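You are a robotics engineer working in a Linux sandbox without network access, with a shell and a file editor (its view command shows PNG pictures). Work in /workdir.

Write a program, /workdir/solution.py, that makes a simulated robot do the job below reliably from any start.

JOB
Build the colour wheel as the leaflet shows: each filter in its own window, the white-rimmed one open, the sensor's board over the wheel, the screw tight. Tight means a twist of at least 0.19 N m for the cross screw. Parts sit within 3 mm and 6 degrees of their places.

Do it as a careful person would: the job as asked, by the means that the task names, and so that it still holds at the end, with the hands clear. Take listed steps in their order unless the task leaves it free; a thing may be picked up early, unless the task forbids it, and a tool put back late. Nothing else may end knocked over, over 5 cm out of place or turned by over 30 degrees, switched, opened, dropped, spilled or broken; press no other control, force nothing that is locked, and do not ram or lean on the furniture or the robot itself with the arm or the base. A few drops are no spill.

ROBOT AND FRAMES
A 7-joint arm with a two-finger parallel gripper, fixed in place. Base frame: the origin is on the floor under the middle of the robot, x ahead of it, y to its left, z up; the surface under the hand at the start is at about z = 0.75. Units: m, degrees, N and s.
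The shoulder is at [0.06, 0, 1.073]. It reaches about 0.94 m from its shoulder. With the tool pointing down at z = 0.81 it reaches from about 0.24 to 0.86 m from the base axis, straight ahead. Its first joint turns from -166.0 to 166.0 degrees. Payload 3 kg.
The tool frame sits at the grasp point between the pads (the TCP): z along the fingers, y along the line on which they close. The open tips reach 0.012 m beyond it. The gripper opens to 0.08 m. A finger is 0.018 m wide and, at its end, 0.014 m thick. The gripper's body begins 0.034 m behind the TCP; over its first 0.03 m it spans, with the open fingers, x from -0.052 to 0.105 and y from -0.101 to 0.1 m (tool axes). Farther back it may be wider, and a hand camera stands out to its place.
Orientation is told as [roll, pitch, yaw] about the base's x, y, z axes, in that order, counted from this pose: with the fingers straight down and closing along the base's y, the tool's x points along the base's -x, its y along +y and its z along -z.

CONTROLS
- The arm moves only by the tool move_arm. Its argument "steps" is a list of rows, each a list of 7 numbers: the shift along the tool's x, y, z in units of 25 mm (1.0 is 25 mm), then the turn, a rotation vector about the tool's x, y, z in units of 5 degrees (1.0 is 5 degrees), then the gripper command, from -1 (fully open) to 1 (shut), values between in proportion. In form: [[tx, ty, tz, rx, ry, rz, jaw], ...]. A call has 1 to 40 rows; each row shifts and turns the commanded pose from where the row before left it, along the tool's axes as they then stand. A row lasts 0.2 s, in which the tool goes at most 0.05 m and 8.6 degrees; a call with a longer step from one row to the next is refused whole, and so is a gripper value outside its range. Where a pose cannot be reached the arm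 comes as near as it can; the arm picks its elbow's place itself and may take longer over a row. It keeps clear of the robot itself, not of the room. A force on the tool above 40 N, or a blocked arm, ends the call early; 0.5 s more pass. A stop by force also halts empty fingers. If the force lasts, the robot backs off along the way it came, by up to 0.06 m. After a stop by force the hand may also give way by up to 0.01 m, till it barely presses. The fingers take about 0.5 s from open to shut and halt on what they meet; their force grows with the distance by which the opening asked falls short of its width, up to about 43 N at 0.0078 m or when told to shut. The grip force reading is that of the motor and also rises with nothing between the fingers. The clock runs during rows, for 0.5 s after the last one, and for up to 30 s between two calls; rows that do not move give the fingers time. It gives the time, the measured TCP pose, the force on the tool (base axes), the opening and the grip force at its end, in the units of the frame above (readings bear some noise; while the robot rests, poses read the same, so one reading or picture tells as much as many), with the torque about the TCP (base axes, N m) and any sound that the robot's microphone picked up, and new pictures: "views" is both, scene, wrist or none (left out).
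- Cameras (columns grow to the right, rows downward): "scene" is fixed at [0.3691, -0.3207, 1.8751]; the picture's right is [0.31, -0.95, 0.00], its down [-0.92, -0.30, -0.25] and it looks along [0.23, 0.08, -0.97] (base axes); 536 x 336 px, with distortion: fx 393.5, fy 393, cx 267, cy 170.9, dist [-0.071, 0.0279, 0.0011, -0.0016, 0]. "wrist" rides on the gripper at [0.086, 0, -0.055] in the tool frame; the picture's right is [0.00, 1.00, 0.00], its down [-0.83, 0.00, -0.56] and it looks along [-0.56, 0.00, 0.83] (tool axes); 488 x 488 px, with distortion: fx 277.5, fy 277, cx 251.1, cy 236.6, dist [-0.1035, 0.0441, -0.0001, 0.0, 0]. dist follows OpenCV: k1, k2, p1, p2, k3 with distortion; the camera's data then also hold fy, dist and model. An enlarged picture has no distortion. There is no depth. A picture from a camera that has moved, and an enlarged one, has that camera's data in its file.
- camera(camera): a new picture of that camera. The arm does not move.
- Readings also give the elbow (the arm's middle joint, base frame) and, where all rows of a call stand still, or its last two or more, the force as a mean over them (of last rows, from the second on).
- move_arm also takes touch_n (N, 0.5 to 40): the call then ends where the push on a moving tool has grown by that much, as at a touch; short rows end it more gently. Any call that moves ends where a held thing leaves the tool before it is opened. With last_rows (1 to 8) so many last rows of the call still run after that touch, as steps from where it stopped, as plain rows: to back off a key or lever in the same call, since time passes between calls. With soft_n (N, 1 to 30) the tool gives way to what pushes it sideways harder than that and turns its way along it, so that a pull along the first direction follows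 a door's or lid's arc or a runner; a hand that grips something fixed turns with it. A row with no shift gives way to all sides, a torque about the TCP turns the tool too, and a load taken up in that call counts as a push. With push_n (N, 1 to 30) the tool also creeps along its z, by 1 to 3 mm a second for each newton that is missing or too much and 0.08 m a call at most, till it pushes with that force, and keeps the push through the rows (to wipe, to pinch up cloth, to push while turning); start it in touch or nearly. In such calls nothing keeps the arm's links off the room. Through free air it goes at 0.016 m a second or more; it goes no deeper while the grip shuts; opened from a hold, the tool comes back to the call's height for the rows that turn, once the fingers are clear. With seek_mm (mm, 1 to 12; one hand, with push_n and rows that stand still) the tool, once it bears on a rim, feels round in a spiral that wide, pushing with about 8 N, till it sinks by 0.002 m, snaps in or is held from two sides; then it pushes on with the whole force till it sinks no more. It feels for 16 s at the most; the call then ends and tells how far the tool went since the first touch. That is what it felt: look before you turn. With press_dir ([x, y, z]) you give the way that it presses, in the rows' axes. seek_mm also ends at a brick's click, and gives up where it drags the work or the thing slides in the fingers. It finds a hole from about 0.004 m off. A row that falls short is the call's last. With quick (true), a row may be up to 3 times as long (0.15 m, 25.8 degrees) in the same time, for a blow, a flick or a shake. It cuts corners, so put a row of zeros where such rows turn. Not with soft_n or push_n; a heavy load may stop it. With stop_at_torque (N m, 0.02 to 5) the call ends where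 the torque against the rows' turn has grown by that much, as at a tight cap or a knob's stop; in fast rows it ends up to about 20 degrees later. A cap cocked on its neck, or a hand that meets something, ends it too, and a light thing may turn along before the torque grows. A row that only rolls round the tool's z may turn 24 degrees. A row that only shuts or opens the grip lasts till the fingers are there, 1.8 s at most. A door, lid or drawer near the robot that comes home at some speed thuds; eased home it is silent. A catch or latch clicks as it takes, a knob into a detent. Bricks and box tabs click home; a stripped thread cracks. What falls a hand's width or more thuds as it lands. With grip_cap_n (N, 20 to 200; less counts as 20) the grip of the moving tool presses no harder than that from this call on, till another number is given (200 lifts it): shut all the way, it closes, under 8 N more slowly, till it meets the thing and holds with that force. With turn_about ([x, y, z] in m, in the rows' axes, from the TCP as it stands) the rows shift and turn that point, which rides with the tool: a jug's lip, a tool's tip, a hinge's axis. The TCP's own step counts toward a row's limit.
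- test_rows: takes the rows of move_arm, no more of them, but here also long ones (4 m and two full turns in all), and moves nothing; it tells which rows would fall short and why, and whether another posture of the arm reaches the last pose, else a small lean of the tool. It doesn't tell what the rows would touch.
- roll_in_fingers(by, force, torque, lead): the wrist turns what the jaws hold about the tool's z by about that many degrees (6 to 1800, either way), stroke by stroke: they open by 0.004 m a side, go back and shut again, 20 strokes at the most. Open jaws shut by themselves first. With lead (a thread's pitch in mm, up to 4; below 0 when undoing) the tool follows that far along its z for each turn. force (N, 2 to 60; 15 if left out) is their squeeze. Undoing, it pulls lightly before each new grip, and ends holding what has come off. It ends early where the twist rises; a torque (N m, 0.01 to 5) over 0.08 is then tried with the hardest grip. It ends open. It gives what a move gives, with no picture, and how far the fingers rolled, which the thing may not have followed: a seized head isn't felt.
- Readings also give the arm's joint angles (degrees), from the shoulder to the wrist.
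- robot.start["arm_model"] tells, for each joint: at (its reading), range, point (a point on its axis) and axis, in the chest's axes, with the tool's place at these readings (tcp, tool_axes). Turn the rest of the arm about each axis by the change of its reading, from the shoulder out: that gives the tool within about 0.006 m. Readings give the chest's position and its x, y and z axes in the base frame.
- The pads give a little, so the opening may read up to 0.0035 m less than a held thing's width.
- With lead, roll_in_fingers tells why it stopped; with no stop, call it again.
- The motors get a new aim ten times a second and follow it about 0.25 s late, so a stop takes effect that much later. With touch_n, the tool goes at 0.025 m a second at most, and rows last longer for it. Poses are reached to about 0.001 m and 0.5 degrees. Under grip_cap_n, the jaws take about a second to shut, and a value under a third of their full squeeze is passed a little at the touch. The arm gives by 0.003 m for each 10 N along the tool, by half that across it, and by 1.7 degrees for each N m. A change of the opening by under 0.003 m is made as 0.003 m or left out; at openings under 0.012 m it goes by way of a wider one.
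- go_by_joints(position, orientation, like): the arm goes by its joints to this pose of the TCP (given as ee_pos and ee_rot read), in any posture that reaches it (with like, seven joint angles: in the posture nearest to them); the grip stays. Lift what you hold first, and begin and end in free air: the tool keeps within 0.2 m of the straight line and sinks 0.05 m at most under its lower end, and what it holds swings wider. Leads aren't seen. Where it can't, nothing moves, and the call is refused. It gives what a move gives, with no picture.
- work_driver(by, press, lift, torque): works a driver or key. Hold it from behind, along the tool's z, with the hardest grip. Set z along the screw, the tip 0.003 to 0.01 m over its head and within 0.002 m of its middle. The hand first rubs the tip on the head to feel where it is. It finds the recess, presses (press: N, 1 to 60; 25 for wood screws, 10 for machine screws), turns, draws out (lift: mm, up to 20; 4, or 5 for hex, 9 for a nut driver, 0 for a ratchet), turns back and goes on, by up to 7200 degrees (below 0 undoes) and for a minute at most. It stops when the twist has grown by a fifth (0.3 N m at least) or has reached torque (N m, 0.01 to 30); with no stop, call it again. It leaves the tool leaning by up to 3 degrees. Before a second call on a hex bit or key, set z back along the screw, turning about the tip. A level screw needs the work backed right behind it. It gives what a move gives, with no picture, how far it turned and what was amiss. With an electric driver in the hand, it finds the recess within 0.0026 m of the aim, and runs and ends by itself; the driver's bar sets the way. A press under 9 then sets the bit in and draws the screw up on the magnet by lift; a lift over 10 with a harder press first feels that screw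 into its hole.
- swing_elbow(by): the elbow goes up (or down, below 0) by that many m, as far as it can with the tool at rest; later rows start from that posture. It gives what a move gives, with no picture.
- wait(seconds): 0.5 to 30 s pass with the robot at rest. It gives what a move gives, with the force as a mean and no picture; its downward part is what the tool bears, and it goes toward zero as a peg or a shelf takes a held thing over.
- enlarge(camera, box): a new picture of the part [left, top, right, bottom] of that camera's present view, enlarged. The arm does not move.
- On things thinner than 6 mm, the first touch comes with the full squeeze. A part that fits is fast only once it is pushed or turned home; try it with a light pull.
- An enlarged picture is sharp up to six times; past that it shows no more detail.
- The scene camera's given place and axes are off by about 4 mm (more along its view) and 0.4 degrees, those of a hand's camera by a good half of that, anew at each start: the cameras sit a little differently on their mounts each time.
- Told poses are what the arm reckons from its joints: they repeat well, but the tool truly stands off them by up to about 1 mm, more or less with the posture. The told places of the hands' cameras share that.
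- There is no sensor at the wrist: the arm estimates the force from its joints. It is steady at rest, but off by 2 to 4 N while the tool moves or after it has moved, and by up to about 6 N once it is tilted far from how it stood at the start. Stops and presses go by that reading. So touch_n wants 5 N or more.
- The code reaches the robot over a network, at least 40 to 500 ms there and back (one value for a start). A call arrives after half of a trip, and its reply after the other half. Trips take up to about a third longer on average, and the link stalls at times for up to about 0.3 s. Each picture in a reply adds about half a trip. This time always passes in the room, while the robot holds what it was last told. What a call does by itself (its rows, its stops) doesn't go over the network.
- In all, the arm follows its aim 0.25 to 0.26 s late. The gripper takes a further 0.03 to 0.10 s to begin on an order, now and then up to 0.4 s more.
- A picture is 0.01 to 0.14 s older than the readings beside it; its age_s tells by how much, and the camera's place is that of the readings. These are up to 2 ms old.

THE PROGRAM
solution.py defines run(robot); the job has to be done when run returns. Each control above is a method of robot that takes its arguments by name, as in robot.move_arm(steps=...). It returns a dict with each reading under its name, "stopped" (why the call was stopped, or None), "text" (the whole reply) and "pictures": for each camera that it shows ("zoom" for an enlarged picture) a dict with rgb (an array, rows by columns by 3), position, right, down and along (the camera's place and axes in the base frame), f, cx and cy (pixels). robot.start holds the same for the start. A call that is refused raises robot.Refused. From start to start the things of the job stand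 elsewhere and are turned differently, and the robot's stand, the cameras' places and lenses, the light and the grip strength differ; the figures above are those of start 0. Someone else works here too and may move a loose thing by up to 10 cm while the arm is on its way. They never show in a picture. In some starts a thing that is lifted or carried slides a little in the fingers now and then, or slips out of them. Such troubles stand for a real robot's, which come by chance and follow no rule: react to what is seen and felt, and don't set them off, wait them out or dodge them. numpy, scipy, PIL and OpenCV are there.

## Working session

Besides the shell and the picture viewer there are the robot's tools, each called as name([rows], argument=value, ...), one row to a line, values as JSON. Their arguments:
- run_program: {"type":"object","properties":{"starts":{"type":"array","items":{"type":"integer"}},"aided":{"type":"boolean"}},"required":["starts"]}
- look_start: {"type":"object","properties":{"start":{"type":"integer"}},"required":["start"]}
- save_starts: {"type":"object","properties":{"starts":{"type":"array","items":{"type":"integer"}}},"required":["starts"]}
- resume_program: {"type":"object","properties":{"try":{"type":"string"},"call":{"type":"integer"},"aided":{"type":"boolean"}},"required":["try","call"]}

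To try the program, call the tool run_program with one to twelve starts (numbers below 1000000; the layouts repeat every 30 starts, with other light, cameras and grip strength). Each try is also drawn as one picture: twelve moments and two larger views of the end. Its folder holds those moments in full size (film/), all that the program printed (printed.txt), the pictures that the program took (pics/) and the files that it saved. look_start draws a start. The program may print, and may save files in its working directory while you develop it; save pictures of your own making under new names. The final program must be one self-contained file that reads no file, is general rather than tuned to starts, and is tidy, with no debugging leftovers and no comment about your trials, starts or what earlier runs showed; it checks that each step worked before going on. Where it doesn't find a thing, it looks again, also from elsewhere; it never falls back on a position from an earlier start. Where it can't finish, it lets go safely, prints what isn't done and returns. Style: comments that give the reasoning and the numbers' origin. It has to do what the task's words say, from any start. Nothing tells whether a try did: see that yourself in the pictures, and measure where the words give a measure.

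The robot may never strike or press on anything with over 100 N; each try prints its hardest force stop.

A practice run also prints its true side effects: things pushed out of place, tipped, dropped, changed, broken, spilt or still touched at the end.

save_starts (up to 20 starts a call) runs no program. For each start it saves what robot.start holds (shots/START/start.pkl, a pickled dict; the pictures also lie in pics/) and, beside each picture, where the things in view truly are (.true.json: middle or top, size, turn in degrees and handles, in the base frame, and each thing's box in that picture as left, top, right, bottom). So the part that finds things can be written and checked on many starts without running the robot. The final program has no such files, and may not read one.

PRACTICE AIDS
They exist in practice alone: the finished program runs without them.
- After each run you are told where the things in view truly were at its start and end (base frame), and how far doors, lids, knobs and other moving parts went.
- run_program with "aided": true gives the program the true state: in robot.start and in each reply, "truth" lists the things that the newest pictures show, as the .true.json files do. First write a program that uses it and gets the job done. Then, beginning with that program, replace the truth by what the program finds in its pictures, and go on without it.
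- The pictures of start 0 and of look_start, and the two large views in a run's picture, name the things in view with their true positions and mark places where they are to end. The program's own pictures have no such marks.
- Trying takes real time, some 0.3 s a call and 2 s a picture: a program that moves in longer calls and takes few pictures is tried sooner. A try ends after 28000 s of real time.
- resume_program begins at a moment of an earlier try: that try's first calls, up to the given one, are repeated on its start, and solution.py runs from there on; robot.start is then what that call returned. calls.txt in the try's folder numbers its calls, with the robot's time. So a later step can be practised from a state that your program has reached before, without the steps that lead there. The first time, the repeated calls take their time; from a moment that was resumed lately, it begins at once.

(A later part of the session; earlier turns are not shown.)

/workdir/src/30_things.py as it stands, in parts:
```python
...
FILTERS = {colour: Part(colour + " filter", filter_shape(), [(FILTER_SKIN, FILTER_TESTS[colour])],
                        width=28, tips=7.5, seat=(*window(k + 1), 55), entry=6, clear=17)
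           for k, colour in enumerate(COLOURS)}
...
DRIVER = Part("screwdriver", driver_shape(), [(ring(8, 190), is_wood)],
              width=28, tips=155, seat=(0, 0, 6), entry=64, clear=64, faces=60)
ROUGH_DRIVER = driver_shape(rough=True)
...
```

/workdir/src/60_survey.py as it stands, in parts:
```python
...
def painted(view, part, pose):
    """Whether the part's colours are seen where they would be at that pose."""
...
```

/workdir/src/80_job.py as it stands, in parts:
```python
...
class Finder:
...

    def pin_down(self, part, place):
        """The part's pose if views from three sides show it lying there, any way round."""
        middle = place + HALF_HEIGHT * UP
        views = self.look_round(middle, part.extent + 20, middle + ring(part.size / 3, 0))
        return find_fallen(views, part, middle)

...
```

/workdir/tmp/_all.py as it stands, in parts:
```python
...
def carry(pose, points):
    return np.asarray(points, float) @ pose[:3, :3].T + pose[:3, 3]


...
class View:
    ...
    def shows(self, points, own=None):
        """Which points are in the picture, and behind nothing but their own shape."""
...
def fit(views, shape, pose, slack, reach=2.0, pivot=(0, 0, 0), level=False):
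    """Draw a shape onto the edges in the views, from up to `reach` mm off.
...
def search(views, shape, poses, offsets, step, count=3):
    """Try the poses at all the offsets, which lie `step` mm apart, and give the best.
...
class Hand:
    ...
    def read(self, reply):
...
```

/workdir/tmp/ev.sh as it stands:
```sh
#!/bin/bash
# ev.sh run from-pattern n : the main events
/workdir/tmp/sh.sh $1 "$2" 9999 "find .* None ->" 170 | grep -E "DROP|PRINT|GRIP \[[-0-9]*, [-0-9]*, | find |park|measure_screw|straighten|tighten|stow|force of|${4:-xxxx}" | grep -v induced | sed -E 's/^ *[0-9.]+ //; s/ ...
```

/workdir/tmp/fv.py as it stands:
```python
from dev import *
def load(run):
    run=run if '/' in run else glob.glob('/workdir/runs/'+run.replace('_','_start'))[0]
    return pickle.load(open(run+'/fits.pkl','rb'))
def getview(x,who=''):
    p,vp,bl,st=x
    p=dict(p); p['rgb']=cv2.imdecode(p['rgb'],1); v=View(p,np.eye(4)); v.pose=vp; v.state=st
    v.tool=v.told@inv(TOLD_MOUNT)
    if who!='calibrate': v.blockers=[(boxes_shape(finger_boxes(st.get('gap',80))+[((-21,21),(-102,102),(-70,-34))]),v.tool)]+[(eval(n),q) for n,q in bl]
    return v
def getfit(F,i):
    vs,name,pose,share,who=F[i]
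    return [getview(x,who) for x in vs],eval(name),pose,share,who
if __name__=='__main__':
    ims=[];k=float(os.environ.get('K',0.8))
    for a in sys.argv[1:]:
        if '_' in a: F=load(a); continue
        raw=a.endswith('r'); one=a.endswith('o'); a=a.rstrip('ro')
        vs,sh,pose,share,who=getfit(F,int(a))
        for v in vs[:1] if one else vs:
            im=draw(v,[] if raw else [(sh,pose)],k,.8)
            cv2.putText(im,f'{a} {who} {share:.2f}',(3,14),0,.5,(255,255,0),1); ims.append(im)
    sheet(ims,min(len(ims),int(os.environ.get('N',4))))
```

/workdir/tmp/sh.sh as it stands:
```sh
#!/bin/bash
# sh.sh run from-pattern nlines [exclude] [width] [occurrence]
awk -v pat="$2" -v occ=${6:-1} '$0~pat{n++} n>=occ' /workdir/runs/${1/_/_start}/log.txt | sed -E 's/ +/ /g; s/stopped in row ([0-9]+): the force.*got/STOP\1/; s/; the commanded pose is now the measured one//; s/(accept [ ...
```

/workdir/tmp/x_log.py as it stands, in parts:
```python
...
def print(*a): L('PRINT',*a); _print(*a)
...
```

```bash
cd /workdir; tmp/ev.sh 036_7 "c531" 12 "lower|measure_held ->|GRIP"| cut -c1-120; grep -E " c(432|458|466|487) +fit" runs/036_start7/log.txt | awk '{printf "%s %s %s; ",$2,$3,$6}'; cd tmp; K=0.7 N=3 python3 fv.py 036_7 $(grep -E " c432 +fit" ../runs/036_start7/log.txt | sort -k6 -n | tail -1| awk '{print substr($3,5)}')
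```

```text
c531 GRIP [265, -74, -6, 0, 0, 0] twist -106.6 spare 164.0 clear 7.7
c538 measure_held -> None [19.1 0.0 -14.8 -58.1 -57.2 77.0] gap 9.5
c541 lower -> 2.0
c543 park -> None
c551 find cross screw (578.3 -374.3 757.7) -> [578.0 -376.9 752.4 -76.8 11.4 -0.6]
c552 GRIP [260, -74, -6, 0, 0, 0] twist -109.8 spare 176.8 clear 7.9
c559 measure_held -> None [18.7 0.3 -14.6 -63.1 -54.2 85.0] gap 9.5
c562 lower -> 2.1
c564 park -> None
c572 find cross screw (578.4 -374.2 757.7) -> [583.0 -378.4 752.8 -59.8 49.7 -0.6]
c573 GRIP [235, -72, -6, 0, 0, 0] twist -139.8 spare 134.0 clear 4.1
c580 measure_held -> None [19.3 0.1 -15.5 -79.1 -38.1 108.3] gap 9.7
c432 fit#18 0.37; c432 fit#19 0.38; c432 fit#20 0.60; c432 fit#21 0.62; c432 fit#22 0.39; c432 fit#23 0.41; c458 fit#24 0.37; c458 fit#25 0.40; c458 fit#26 0.48; c458 fit#27 0.49; c458 fit#28 0.40; c458 fit#29 0.42; c466 fit#30 0.41; c466 fit#31 0.45; c466 fit#32 0.76; c466 fit#33 0.76; c466 fit#34 0.39; c466 fit#35 0.46; c487 fit#38 0.41; c487 fit#39 0.45; c487 fit#40 0.72; c487 fit#41 0.71; c487 fit#42 0.44; c487 fit#43 0.44; 
```

View /workdir/tmp/a.png

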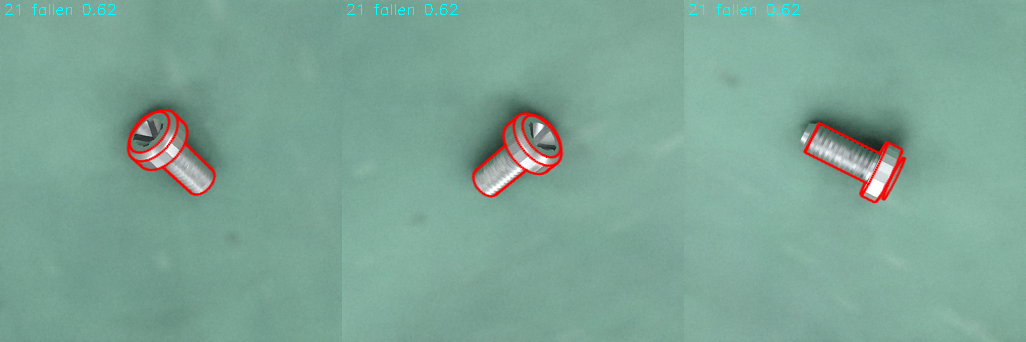

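```bash
cd /workdir/tmp; cat > t_ag.py <<'E'
from fv import *
import re
for run in sys.argv[1:]:
    F=load(run); L=open('/workdir/runs/'+run.replace('_','_start')+'/log.txt').read().split('\n'); cur=[]; out=[]
    for l in L:
        m=re.search(r'fit#(\d+) fallen',l)
        if m: cur.append(int(m[1]))
        if ' pin_down ' in l and cur:
            r=[]
            for i in cur:
                vs,sh,pose,share,_=getfit(F,i); part=DRIVER if sh is ROUGH_DRIVER else eval(F[i][1][:-6])
                vs=[v for v in vs if v.shows(carry(pose,sh.points),sh).mean()>.3]
                if len(vs)<2 or carry(pose,part.corners)[:,2].min()<746: continue
                a=np.mean([fit([v],sh,pose,[.3,.3,.3,.3,.3,0],.6,part.middle)[1] for v in vs]); p=2*sum(painted(v,part,pose) for v in vs)>=len(vs)
                r.append((a,share,p))
            cur=[]
            if r:
                a,s,p=max(r); k='%s%s%.0f>%.0f%s'%(part.name.split()[0 if part is DRIVER or part in FILTERS.values() else -1][:6],'-' if l.endswith('None') else '+',100*s,100*a,'' if p else '!')
                out.append(k)
    print(run,' '.join(out[:22]))
E
python3 t_ag.py 031_0 035_5 036_7 > g1.txt & python3 t_ag.py 031_21 032_22 035_7; wait; cat g1.txt
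```

```text
031_21 spacer+51>92 disc+90>91 green+87>97 green+78>94 yellow+95>96 orange+83>94 red+75>95 pink+84>96 purple+83>91 purple+85>92 purple+74>94 purple+74>97 purple-1>1! purple-17>17! purple-93>96! purple-72>96! purple-27>28! purple-28>27! purple-29>29! purple-24>25! purple-26>30! purple-76>96!
032_22 purple+72>95 teal+87>95 disc+79>83 screw+66>80 screwd+64>67 fan-83>90! fan-74>89! fan-79>92! fan-88>89! fan-86>89! fan-91>93! fan-87>89! fan-17>17! fan-81>89! fan-70>90! fan-92>92! fan-78>91! fan-0>0 fan-84>91! fan-17>18 fan-19>21 fan-82>89!
035_7 teal+81>95 disc+78>88 screw-22>20! screw-40>40! screw-41>42 screw-20>22 screw-41>42
031_0 spacer+98>99 disc+74>87 disc+88>88 disc+87>88 green+94>94 yellow+71>79 yellow+73>95 orange+79>95 red+84>95 pink+75>87 purple+85>94 blue-3>3! blue-77>96! blue-24>26! blue-22>25! blue-93>94! blue-96>96! blue-23>24! blue-27>27! blue-93>95! blue-91>96! blue-22>23!
035_5 red+96>96 red+72>93 blue+81>98 disc+73>91 screw+79>92 screwd-41>43 screwd+81>83 fan+79>97 fan+81>89 fan+94>97 sensor+80>91
036_7 screw-35>38 screw+71>75 screw-60>73! screw+76>76! screw+72>80! screw+79>81! screw+75>77! screw+79>81! screw+75>81!
```

```bash
cd /workdir && ls src tmp | head -100 && wc -l src/* && cat build.py && cat src/10_geometry.py src/20_shape.py src/30_things.py
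```

```text
src:
10_geometry.py
20_shape.py
30_things.py
40_vision.py
50_hand.py
60_survey.py
70_room.py
80_job.py
90_job.py

tmp:
_all.py
a.png
b.png
base.pkl
cat.py
dev.py
e1.py
e2.py
ed.py
ev.sh
fv.py
g0.txt
g1.txt
g2.txt
lay.pkl
lg.sh
lib0.py
m_base.py
m_bin.py
m_drv.py
m_fing.py
m_fing2.py
m_parts.py
mk.sh
o1.txt
o2.txt
off.py
scr.py
sh.sh
sheet.py
sheet0.png
sheet1.png
sheet2.png
src_025
src_027
t_ag.py
t_cal.py
t_col.py
t_err.py
t_fam.py
t_fix.py
t_grip.py
t_hold.py
t_l5.py
t_lay.py
t_pin.py
t_scr.py
t_top.py
t_wyaw.py
tr.py
tri.py
tri2.py
v1.py
x_drop.py
x_drv.py
x_exp.py
x_log.py
x_res.py
x_survey.py
x_w.py
    80 src/10_geometry.py
   160 src/20_shape.py
   201 src/30_things.py
   218 src/40_vision.py
   261 src/50_hand.py
   272 src/60_survey.py
   251 src/70_room.py
   391 src/80_job.py
   373 src/90_job.py
  2207 total
import sys,glob
s=''.join(open(f).read() for f in sorted(glob.glob('/workdir/src/[0-9]*.py'))).rstrip()+'\n'
for f in sys.argv[1:]: s+='\n\n'+open(f).read()
open('/workdir/solution.py','w').write(s); compile(s,'solution.py','exec')
import functools
import itertools

import cv2
import numpy as np
from scipy import ndimage
from scipy.spatial.transform import Rotation

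# ----------------------------------------------------------------------------
# Poses. Lengths are in mm and angles in degrees; a pose is a 4 x 4 matrix.
# ----------------------------------------------------------------------------

UP = np.array([0.0, 0.0, 1.0])


def shift(x=0.0, y=0.0, z=0.0):
    pose = np.eye(4)
    pose[:3, 3] = x, y, z
    return pose


def turn(x=0.0, y=0.0, z=0.0):
    """The pose that turns by a rotation vector."""
    pose = np.eye(4)
    pose[:3, :3] = cv2.Rodrigues(np.radians([float(x), float(y), float(z)]))[0]
    return pose


def nudge(six):
    return shift(*six[:3]) @ turn(*six[3:])


def inv(pose):
    out = np.eye(4)
    out[:3, :3] = pose[:3, :3].T
    out[:3, 3] = -pose[:3, :3].T @ pose[:3, 3]
    return out


def as_six(pose):
    """Shift and rotation vector of a pose: the inverse of nudge."""
    return np.r_[pose[:3, 3], Rotation.from_matrix(pose[:3, :3]).as_rotvec(degrees=True)]


def carry(pose, points):
    return np.asarray(points, float) @ pose[:3, :3].T + pose[:3, 3]


def unit(v):
    return v / np.maximum(np.linalg.norm(v, axis=-1, keepdims=True), 1e-9)


def length(v):
    return float(np.linalg.norm(v))


def wrap(angle, period=360.0):
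    return (angle + period / 2) % period - period / 2


def bearing(v):
    return float(np.degrees(np.arctan2(v[1], v[0])))


def heading(angle):
    return np.array([np.cos(np.radians(angle)), np.sin(np.radians(angle)), 0.0])


def yaw_of(pose):
    return bearing(pose[:3, 0])


def tilt_of(pose):
    return float(np.degrees(np.arccos(np.clip(pose[2, 2], -1, 1))))


def upright(x, y, z, yaw=0.0):
    return shift(x, y, z) @ turn(z=yaw)


# ----------------------------------------------------------------------------
# Shapes: the edges that a thing shows to a camera.
# ----------------------------------------------------------------------------

class Shape:
    """Sampled edges of a thing, and the solids that can hide them."""

    def __init__(self, step):
        self.step = step
        self.points = np.zeros((0, 3))
        self.tangents = np.zeros((0, 3))
        self.rounds = []
        self.prisms = []
        self.flanks = []        # cones and cylinders, whose outline depends on the viewpoint
        self.hulls = []         # the corners of each solid

    def _add(self, points, tangents):
        self.points = np.vstack([self.points, points])
        self.tangents = np.vstack([self.tangents, tangents])
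        return self

    def line(self, a, b):
        a, b = np.array(a, float), np.array(b, float)
        n = max(1, int(length(b - a) / self.step))
        along = (np.arange(n)[:, None] + 0.5) / n
        return self._add(a + along * (b - a), np.tile(unit(b - a), (n, 1)))

    def circle(self, r, z, at=(0, 0), arc=(0, 360)):
        a = np.linspace(*np.radians(arc), max(14, int(2 * np.pi * r / self.step)), endpoint=False)
        return self._add(np.c_[at[0] + r * np.cos(a), at[1] + r * np.sin(a), z + 0 * a],
                         np.c_[-np.sin(a), np.cos(a), 0 * a])

    def loop(self, corners, z):
        for a, b in zip(corners, np.roll(corners, -1, axis=0)):
            self.line([*a, z], [*b, z])
        return self

    def cylinder(self, r, z0, z1, at=(0, 0), bores=(), top=True, foot=True, flare=0.0):
        """An upright cylinder, wider at its top by the flare. A bore is a radius and a place."""
        at = np.array(at, float)
        self.rounds.append((at, min(r, r + flare), bores, z0, z1))
        self.flanks.append((at, r, flare / (z1 - z0), z0, z1))
        self.hulls.append(np.array([[*(at + radius * heading(a)[:2]), z] for a in range(0, 360, 20)
                                    for radius, z in ((r, z0), (r + flare, z1))]))
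        if top:
            self.circle(r + flare, z1, at)
        if foot:
            self.circle(r, z0, at)
        return self

    def prism(self, corners, z0, z1, top=True, foot=True, sides=True):
        """A convex outline, given anticlockwise, drawn up from z0 to z1."""
        corners = np.array(corners, float)
        side = unit(np.roll(corners, -1, axis=0) - corners)
        normals = np.c_[side[:, 1], -side[:, 0]]
        self.prisms.append((normals, (normals * corners).sum(1), z0, z1))
        self.hulls.append(np.array([[*corner, z] for corner in corners for z in (z0, z1)]))
        if top:
            self.loop(corners, z1)
        if foot:
            self.loop(corners, z0)
        for corner in corners if sides else []:
            self.line([*corner, z0], [*corner, z1])
        return self

    def bounds(self):
        """The corners of a box round all the solids."""
        corners = np.vstack(self.hulls)
        return np.array(list(itertools.product(*zip(corners.min(0), corners.max(0)))))

    def hides(self, points, eye, skin=0.08):
        """Which points lie behind a solid, as seen from the eye.

        The solids are shrunk by the skin, so that no edge hides itself.
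        """
        ray = unit(eye - points)
        ray = np.where(np.abs(ray) < 1e-6, 1e-6, ray)
        hidden = np.zeros(len(points), bool)

        def between(z0, z1):
            t = (np.array([[z0 + skin], [z1 - skin]]) - points[:, 2]) / ray[:, 2]
            return np.maximum(t.min(0), 0), t.max(0)

        def within(at, r):
            d, v = points[:, :2] - at, ray[:, :2]
            a, b = (v * v).sum(1), (d * v).sum(1)
            root = np.sqrt(np.maximum(b * b - a * ((d * d).sum(1) - r * r), 0))
            return (-b - root) / a, (-b + root) / a

        for at, r, bores, z0, z1 in self.rounds:
            (near, far), (enter, leave) = between(z0, z1), within(at, r - skin)
            near, far = np.maximum(near, enter), np.minimum(far, leave)
            hit = near < far
            for bore, middle in bores:
                enter, leave = within(middle, bore + skin)
                hit &= (near < enter) | (far > leave)
            hidden |= hit
        for normals, offsets, z0, z1 in self.prisms:
            near, far = between(z0, z1)
            rate = ray[:, :2] @ normals.T
            t = (offsets - skin - points[:, :2] @ normals.T) / np.where(rate == 0, 1e-9, rate)
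            hidden |= (np.maximum(near, np.where(rate < 0, t, -np.inf).max(1))
                       < np.minimum(far, np.where(rate >= 0, t, np.inf).min(1)))
        return hidden

    def edges(self, eye):
        """All edge points and tangents, with the flanks of the cylinders."""
        points, tangents = [self.points], [self.tangents]
        for at, r, slope, z0, z1 in self.flanks:
            d = eye[:2] - at
            cos = (r + slope * (eye[2] - z0)) / max(length(d), 1e-6)
            n = max(1, int(1.5 * (z1 - z0) / self.step))
            up = (z1 - z0) * (np.arange(n)[:, None] + 0.5) / n
            for side in (-1, 1) if abs(cos) < 1 else ():
                out = heading(bearing(d) + side * np.degrees(np.arccos(cos)))
                points.append([*at, z0] + r * out + up * (UP + slope * out))
                tangents.append(np.tile(unit(UP + slope * out), (n, 1)))
        return np.vstack(points), np.vstack(tangents)

    def distance(self, points):
        """How far each point is from the solids, at least; below zero inside them."""
        xy, z = points[:, :2], points[:, 2]
        solids = [(np.hypot(*(xy - at).T) - r, z0, z1) for at, r, _, z0, z1 in self.rounds]
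        solids += [((normals @ xy.T - offsets[:, None]).max(0), z0, z1)
                   for normals, offsets, z0, z1 in self.prisms]
        return np.min([np.maximum(aside, np.maximum(z0 - z, z - z1))
                       for aside, z0, z1 in solids], axis=0)


def rectangle(x0, x1, y0, y1, cut=0.0):
    """Corners of a rectangle, anticlockwise, with its corners cut off if asked."""
    if not cut:
        return [(x0, y0), (x1, y0), (x1, y1), (x0, y1)]
    return [(x0 + cut, y0), (x1 - cut, y0), (x1, y0 + cut), (x1, y1 - cut),
            (x1 - cut, y1), (x0 + cut, y1), (x0, y1 - cut), (x0, y0 + cut)]


def ring(r, z, at=(0, 0)):
    """Twelve points on a level circle."""
    return np.array([r * heading(a) + [*at, z] for a in range(15, 360, 30)])


def boxes_shape(boxes):
    shape = Shape(5.0)
    for x, y, z in boxes:
        shape.prism(rectangle(*x, *y), *z, top=False, sides=False)
    return shape


def boxes_cloud(boxes, spacing):
    """Points on the boxes' faces."""
    clouds = []
    for ranges in boxes:
        ticks = [np.linspace(a, b, int((b - a) / spacing) + 2) for a, b in ranges]
        points = np.stack(np.meshgrid(*ticks), -1).reshape(-1, 3)
        clouds.append(points[((points == points[0]) | (points == points[-1])).any(1)])
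    return np.vstack(clouds)


# ----------------------------------------------------------------------------
# The things of the job. Their sizes were measured with the hand camera. Each
# has its origin under its middle, on the face that it stands on.
# ----------------------------------------------------------------------------

TABLE = 750.0

# The stand's frame: origin on the table under the shaft, x to the right and y
# to the back as in the leaflet's view from above.
PLATE_TOP, FLAT_TOP, SHAFT_TOP, PIN_TOP = 45.0, 71.0, 82.0, 53.0
PLATE = rectangle(-80, 130, -78, 78, 8)
PINS = [(85, -14), (85, -2), (87, 34), (119, 66)]
WINDOW_CIRCLE = 50.0
# Anticlockwise from the white-rimmed window, as the leaflet has them.
COLOURS = ["red", "orange", "yellow", "green", "teal", "blue", "purple", "pink"]


def window(k):
    """Middle of the wheel's k-th window; the white-rimmed one, 0, faces the shaft's flat."""
    return WINDOW_CIRCLE * heading(-90 + 40 * k)[:2]


def stand_shape():
    shape = Shape(2.5).prism(PLATE, PLATE_TOP - 3, PLATE_TOP, sides=False)
    shape.step = 1.2
    shape.circle(12, PLATE_TOP, window(0))
    for at in [(120, -67), (-70, -67), (-70, 67), (55, 67)]:
        shape.cylinder(4.2, PLATE_TOP, PLATE_TOP + 1.8, at, foot=False)
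    for at in PINS:
        shape.cylinder(1.52, PLATE_TOP, PIN_TOP - 0.7, at)
    shape.cylinder(6.9, PLATE_TOP, FLAT_TOP, top=False, foot=False)
    shape.cylinder(4.15, FLAT_TOP, SHAFT_TOP - 0.4, foot=False).circle(2.7, SHAFT_TOP)
    return shape


def wheel_shape():
    bores = [(12.3, window(k)) for k in range(9)]
    shape = Shape(2.0).cylinder(69, 0, 4, bores=bores).circle(17.05, 4.1, window(0))
    for r, at in bores:
        shape.circle(r, 3.1, at).circle(r, 1.0, at)
    shape.step = 1.0
    shape.cylinder(14, 4.6, 14.5).cylinder(13.5, 14.5, 15, foot=False)
    return shape.circle(7.3, 15, arc=(-45, 225)).line([-4.5, -5.4, 15], [4.5, -5.4, 15])


def spacer_shape():
    shape = Shape(0.9).cylinder(12, 0.5, 11.5, bores=[(7.8, (0, 0))])
    shape.cylinder(11.5, 11.5, 12, bores=[(8.3, (0, 0))], foot=False)
    return shape.circle(8.3, 12).circle(7.3, 11).circle(7.3, 1)


def filter_shape():
    return Shape(0.9).cylinder(14, 6, 15.5).cylinder(12, 1.2, 6, top=False).circle(11.15, 16)


def fan_shape():
    shape = Shape(1.2).prism(rectangle(-20.5, 20.5, -20.5, 20.5, 2), 0, 15, foot=True)
    for at in rectangle(-16, 16, -16, 16):
        shape.circle(2.1, 15, at)
    return shape.circle(17.3, 15).circle(7, 14.5)


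def sensor_shape():
    """The origin is between its two pin holes; the board overhangs towards -x."""
    shape = Shape(0.9).prism(rectangle(-9, 9, -12, 12, 2), 0, 10.4, top=False, foot=True)
    shape.prism(rectangle(-8.85, 8.85, -11.9, 11.9), 10.4, 21.8, top=False, foot=True)
    shape.prism(rectangle(-18.25, 8.95, -12, 12), 21.8, 23.6, foot=True)
    shape.prism(rectangle(0, 6.05, -8, 8), 23.6, 27.9, foot=True)
    return shape.prism(rectangle(-17.6, -12.65, -3, 3), 23.6, 25, foot=True)


def driver_shape(rough=False):
    """The origin is its tip. The handle's six-sided middle has no outline of exact width."""
    shape = Shape(1.0).cylinder(1, 0, 5, flare=2, top=False, foot=False)
    shape.cylinder(3, 5, 88, top=False, foot=False).cylinder(12.3, 91, 110, flare=-1.2, top=False)
    if rough:
        shape.cylinder(11.1, 110, 138, flare=3.6, top=False, foot=False)
        shape.cylinder(14.7, 138, 175, top=False, foot=False)
    else:
        shape.prism(ring(15, 0)[:, :2], 125, 177, top=False, foot=False, sides=False)
    return shape.cylinder(12.6, 185, 189.3, flare=-1.1, foot=False)


def box(x, y, z):
    return Shape(3.0).prism(rectangle(-x / 2, x / 2, -y / 2, y / 2), 0, z, foot=True)


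STAND = stand_shape()
# The board with its two bolted tabs, and the space between it and the plate.
FOOT = (Shape(3.0).prism(rectangle(-90, 140, -85, 85), 0, 10).prism(PLATE, 10, PLATE_TOP - 3)
        .prism(rectangle(-112, 162, -12, 12), 0, 3)
        .cylinder(5, 3, 6, (-102, 0)).cylinder(5, 3, 6, (152, 0)))
HOLDER = Shape(1.5).prism(rectangle(-26, 26, -20, 20, 2), 0, 16, sides=False).circle(2.85, 16)
BLOCK = box(105, 70, 70).circle(5.3, 70)
BLOCK_WITH_DRIVER = box(105, 70, 70).cylinder(14, 95, 196)
BIN = box(260, 170, 110)
LEAFLET = Shape(5.0).prism(rectangle(-210, 210, 0, 323), -30, 0, foot=False, sides=False)
LEAFLET_SLOPE = shift(z=2) @ turn(x=60)


def hsv(rgb):
    """Hue in degrees, saturation and value from 0 to 1."""
    rgb = np.asarray(rgb, np.float32) / 255
    out = cv2.cvtColor(rgb.reshape(1, -1, 3), cv2.COLOR_RGB2HSV).reshape(rgb.shape)
    return out[..., 0], out[..., 1], out[..., 2]


def coloured(middle, spread, least, most=1.0):
    """A test for a range of hue and of saturation."""
    return lambda hue, saturation, value: ((np.abs(wrap(hue - middle)) < spread) & (value > 0.06)
                                           & (saturation > least) & (saturation <= most))


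def is_pale(hue, saturation, value):
    # Glare makes the green table pale too, so greenish things must be nearly grey.
    return (saturation < np.where(np.abs(hue - 155) < 45, 0.17, 0.33)) & (value > 0.2)


def is_dark(hue, saturation, value):
    return (value < 0.15) | ((value < 0.45) & (saturation < 0.3))


is_table = coloured(155, 35, 0.2)
is_wood = coloured(26, 16, 0.35)
is_brass = coloured(45, 18, 0.35)
is_board = coloured(140, 35, 0.25)
FILTER_TESTS = {"red": coloured(1, 12, 0.64), "orange": coloured(27, 13, 0.5),
                "yellow": coloured(54, 14, 0.5), "green": coloured(125, 20, 0.45),
                "teal": coloured(180, 17, 0.55), "blue": coloured(227, 20, 0.5),
                "purple": coloured(275, 22, 0.45), "pink": coloured(333, 22, 0.25, 0.66)}


class Part:
    """A part: how it looks, where it is gripped and where it goes.

    paint: points on it, each group with the test that its colour passes.
    width, tips: it is gripped across this width (along its y), with the
        fingertips this high above its foot.
    seat: its place in the stand's frame.
    entry, clear: how far above the seat it can first catch on something, and
        from where on it is free to move sideways.
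    period: the turn after which it fits again; 0 if it is round.
    faces: the turn after which it can be gripped again; 0 if it is round there.
    """

    def __init__(self, name, shape, paint, width, tips, seat, entry, clear, period=0, faces=0):
        self.name, self.shape, self.paint = name, shape, paint
        self.width, self.tips, self.period, self.faces = width, tips, period, faces
        self.seat, self.entry, self.clear = shift(*seat), entry, clear
        self.turns = [turn(z=yaw) for yaw in range(0, 360, period or 10)]
        self.corners = np.vstack(shape.hulls)
        self.cloud = boxes_cloud([shape.bounds[[0, -1]].T], 10)
        self.height = self.corners[:, 2].max()
        self.radius = np.hypot(*self.corners[:, :2].T).max()
        self.middle = UP * max(self.height / 2, tips - 25)      # of its bulk
        self.extent = np.hypot(self.radius, self.middle[2])
        # The diameter of a disc as large as the part looks from some 20 degrees aside.
        area = cv2.contourArea(cv2.convexHull(self.corners[:, :2].astype(np.float32)))
        self.size = np.sqrt(4 / np.pi * (area + 0.35 * self.height * np.sqrt(area)))


SPACER = Part("shaft spacer", spacer_shape(), [(ring(10, 12), is_pale)],
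              width=24, tips=2.5, seat=(0, 0, PLATE_TOP), entry=26, clear=37)
WHEEL = Part("wheel disc", wheel_shape(),
             [(ring(30, 4), is_dark), (ring(15, 4, window(0)), is_pale)],
             width=28, tips=6, seat=(0, 0, 57), entry=14, clear=25, period=360)
WHEEL_PLAY = 16         # its bore's flat lets it turn this far each way on the shaft
FILTER_SKIN = np.vstack([ring(7, 15.6), ring(12.5, 16), ring(13, 12)])
FILTERS = {colour: Part(colour + " filter", filter_shape(), [(FILTER_SKIN, FILTER_TESTS[colour])],
                        width=28, tips=7.5, seat=(*window(k + 1), 55), entry=6, clear=17)
           for k, colour in enumerate(COLOURS)}
DISC = Part("retaining disc",
            Shape(1.2).cylinder(38.5, 0, 1.5).cylinder(12, 1.7, 11)
            .cylinder(11.5, 11, 11.5, foot=False).circle(4.45, 11.5),
            [(ring(27, 1.5), is_pale), (ring(8, 11.5), is_brass)],
            width=24, tips=3.5, seat=(0, 0, 72), entry=10, clear=10)
HEAD = 14.0             # from the screw's tip to the underside of its head
SCREW_TRAVEL = 6.6      # from where its thread takes to where its head bears on the disc
SCREW = Part("cross screw",
             Shape(0.4).cylinder(5.45, HEAD, 16.9).cylinder(2.96, 1.35, HEAD, top=False)
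             .circle(4.36, 18),
             [(ring(3.8, 18), is_pale)],
             width=11, tips=12, seat=(0, 0, 75.3), entry=6.7, clear=9)
FAN = Part("cooling fan", fan_shape(), [(ring(19, 15), is_dark), (ring(4, 15), is_pale)],
           width=41, tips=3.5, seat=(103, 50, PLATE_TOP), entry=8, clear=8, period=90, faces=90)
SENSOR = Part("home sensor", sensor_shape(),
              [(ring(1.5, 28, (3, 0)), is_pale), (ring(2.5, 23.6, (-9, 0)), is_board)],
              width=24, tips=8, seat=(85, -8, PLATE_TOP), entry=8, clear=8, period=360, faces=90)
# It stands square in its block, with two of its handle's flats along the block.
DRIVER = Part("screwdriver", driver_shape(), [(ring(8, 190), is_wood)],
              width=28, tips=155, seat=(0, 0, 6), entry=64, clear=64, faces=60)
ROUGH_DRIVER = driver_shape(rough=True)
# The holes in which the screwdriver stands by itself: what they are in, their bottom and mouth.
SOCKETS = {BLOCK: ("tool block", 6.0, 70.0), HOLDER: ("screw holder", 8.0, 16.0)}
# The leaflet's steps 2 to 8.
PARTS = [SPACER, WHEEL,
         *(FILTERS[colour] for colour in ("green", "yellow", "orange", "red")),
         *(FILTERS[colour] for colour in ("pink", "purple", "blue", "teal")),
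         DISC, SCREW, FAN, SENSOR]
```

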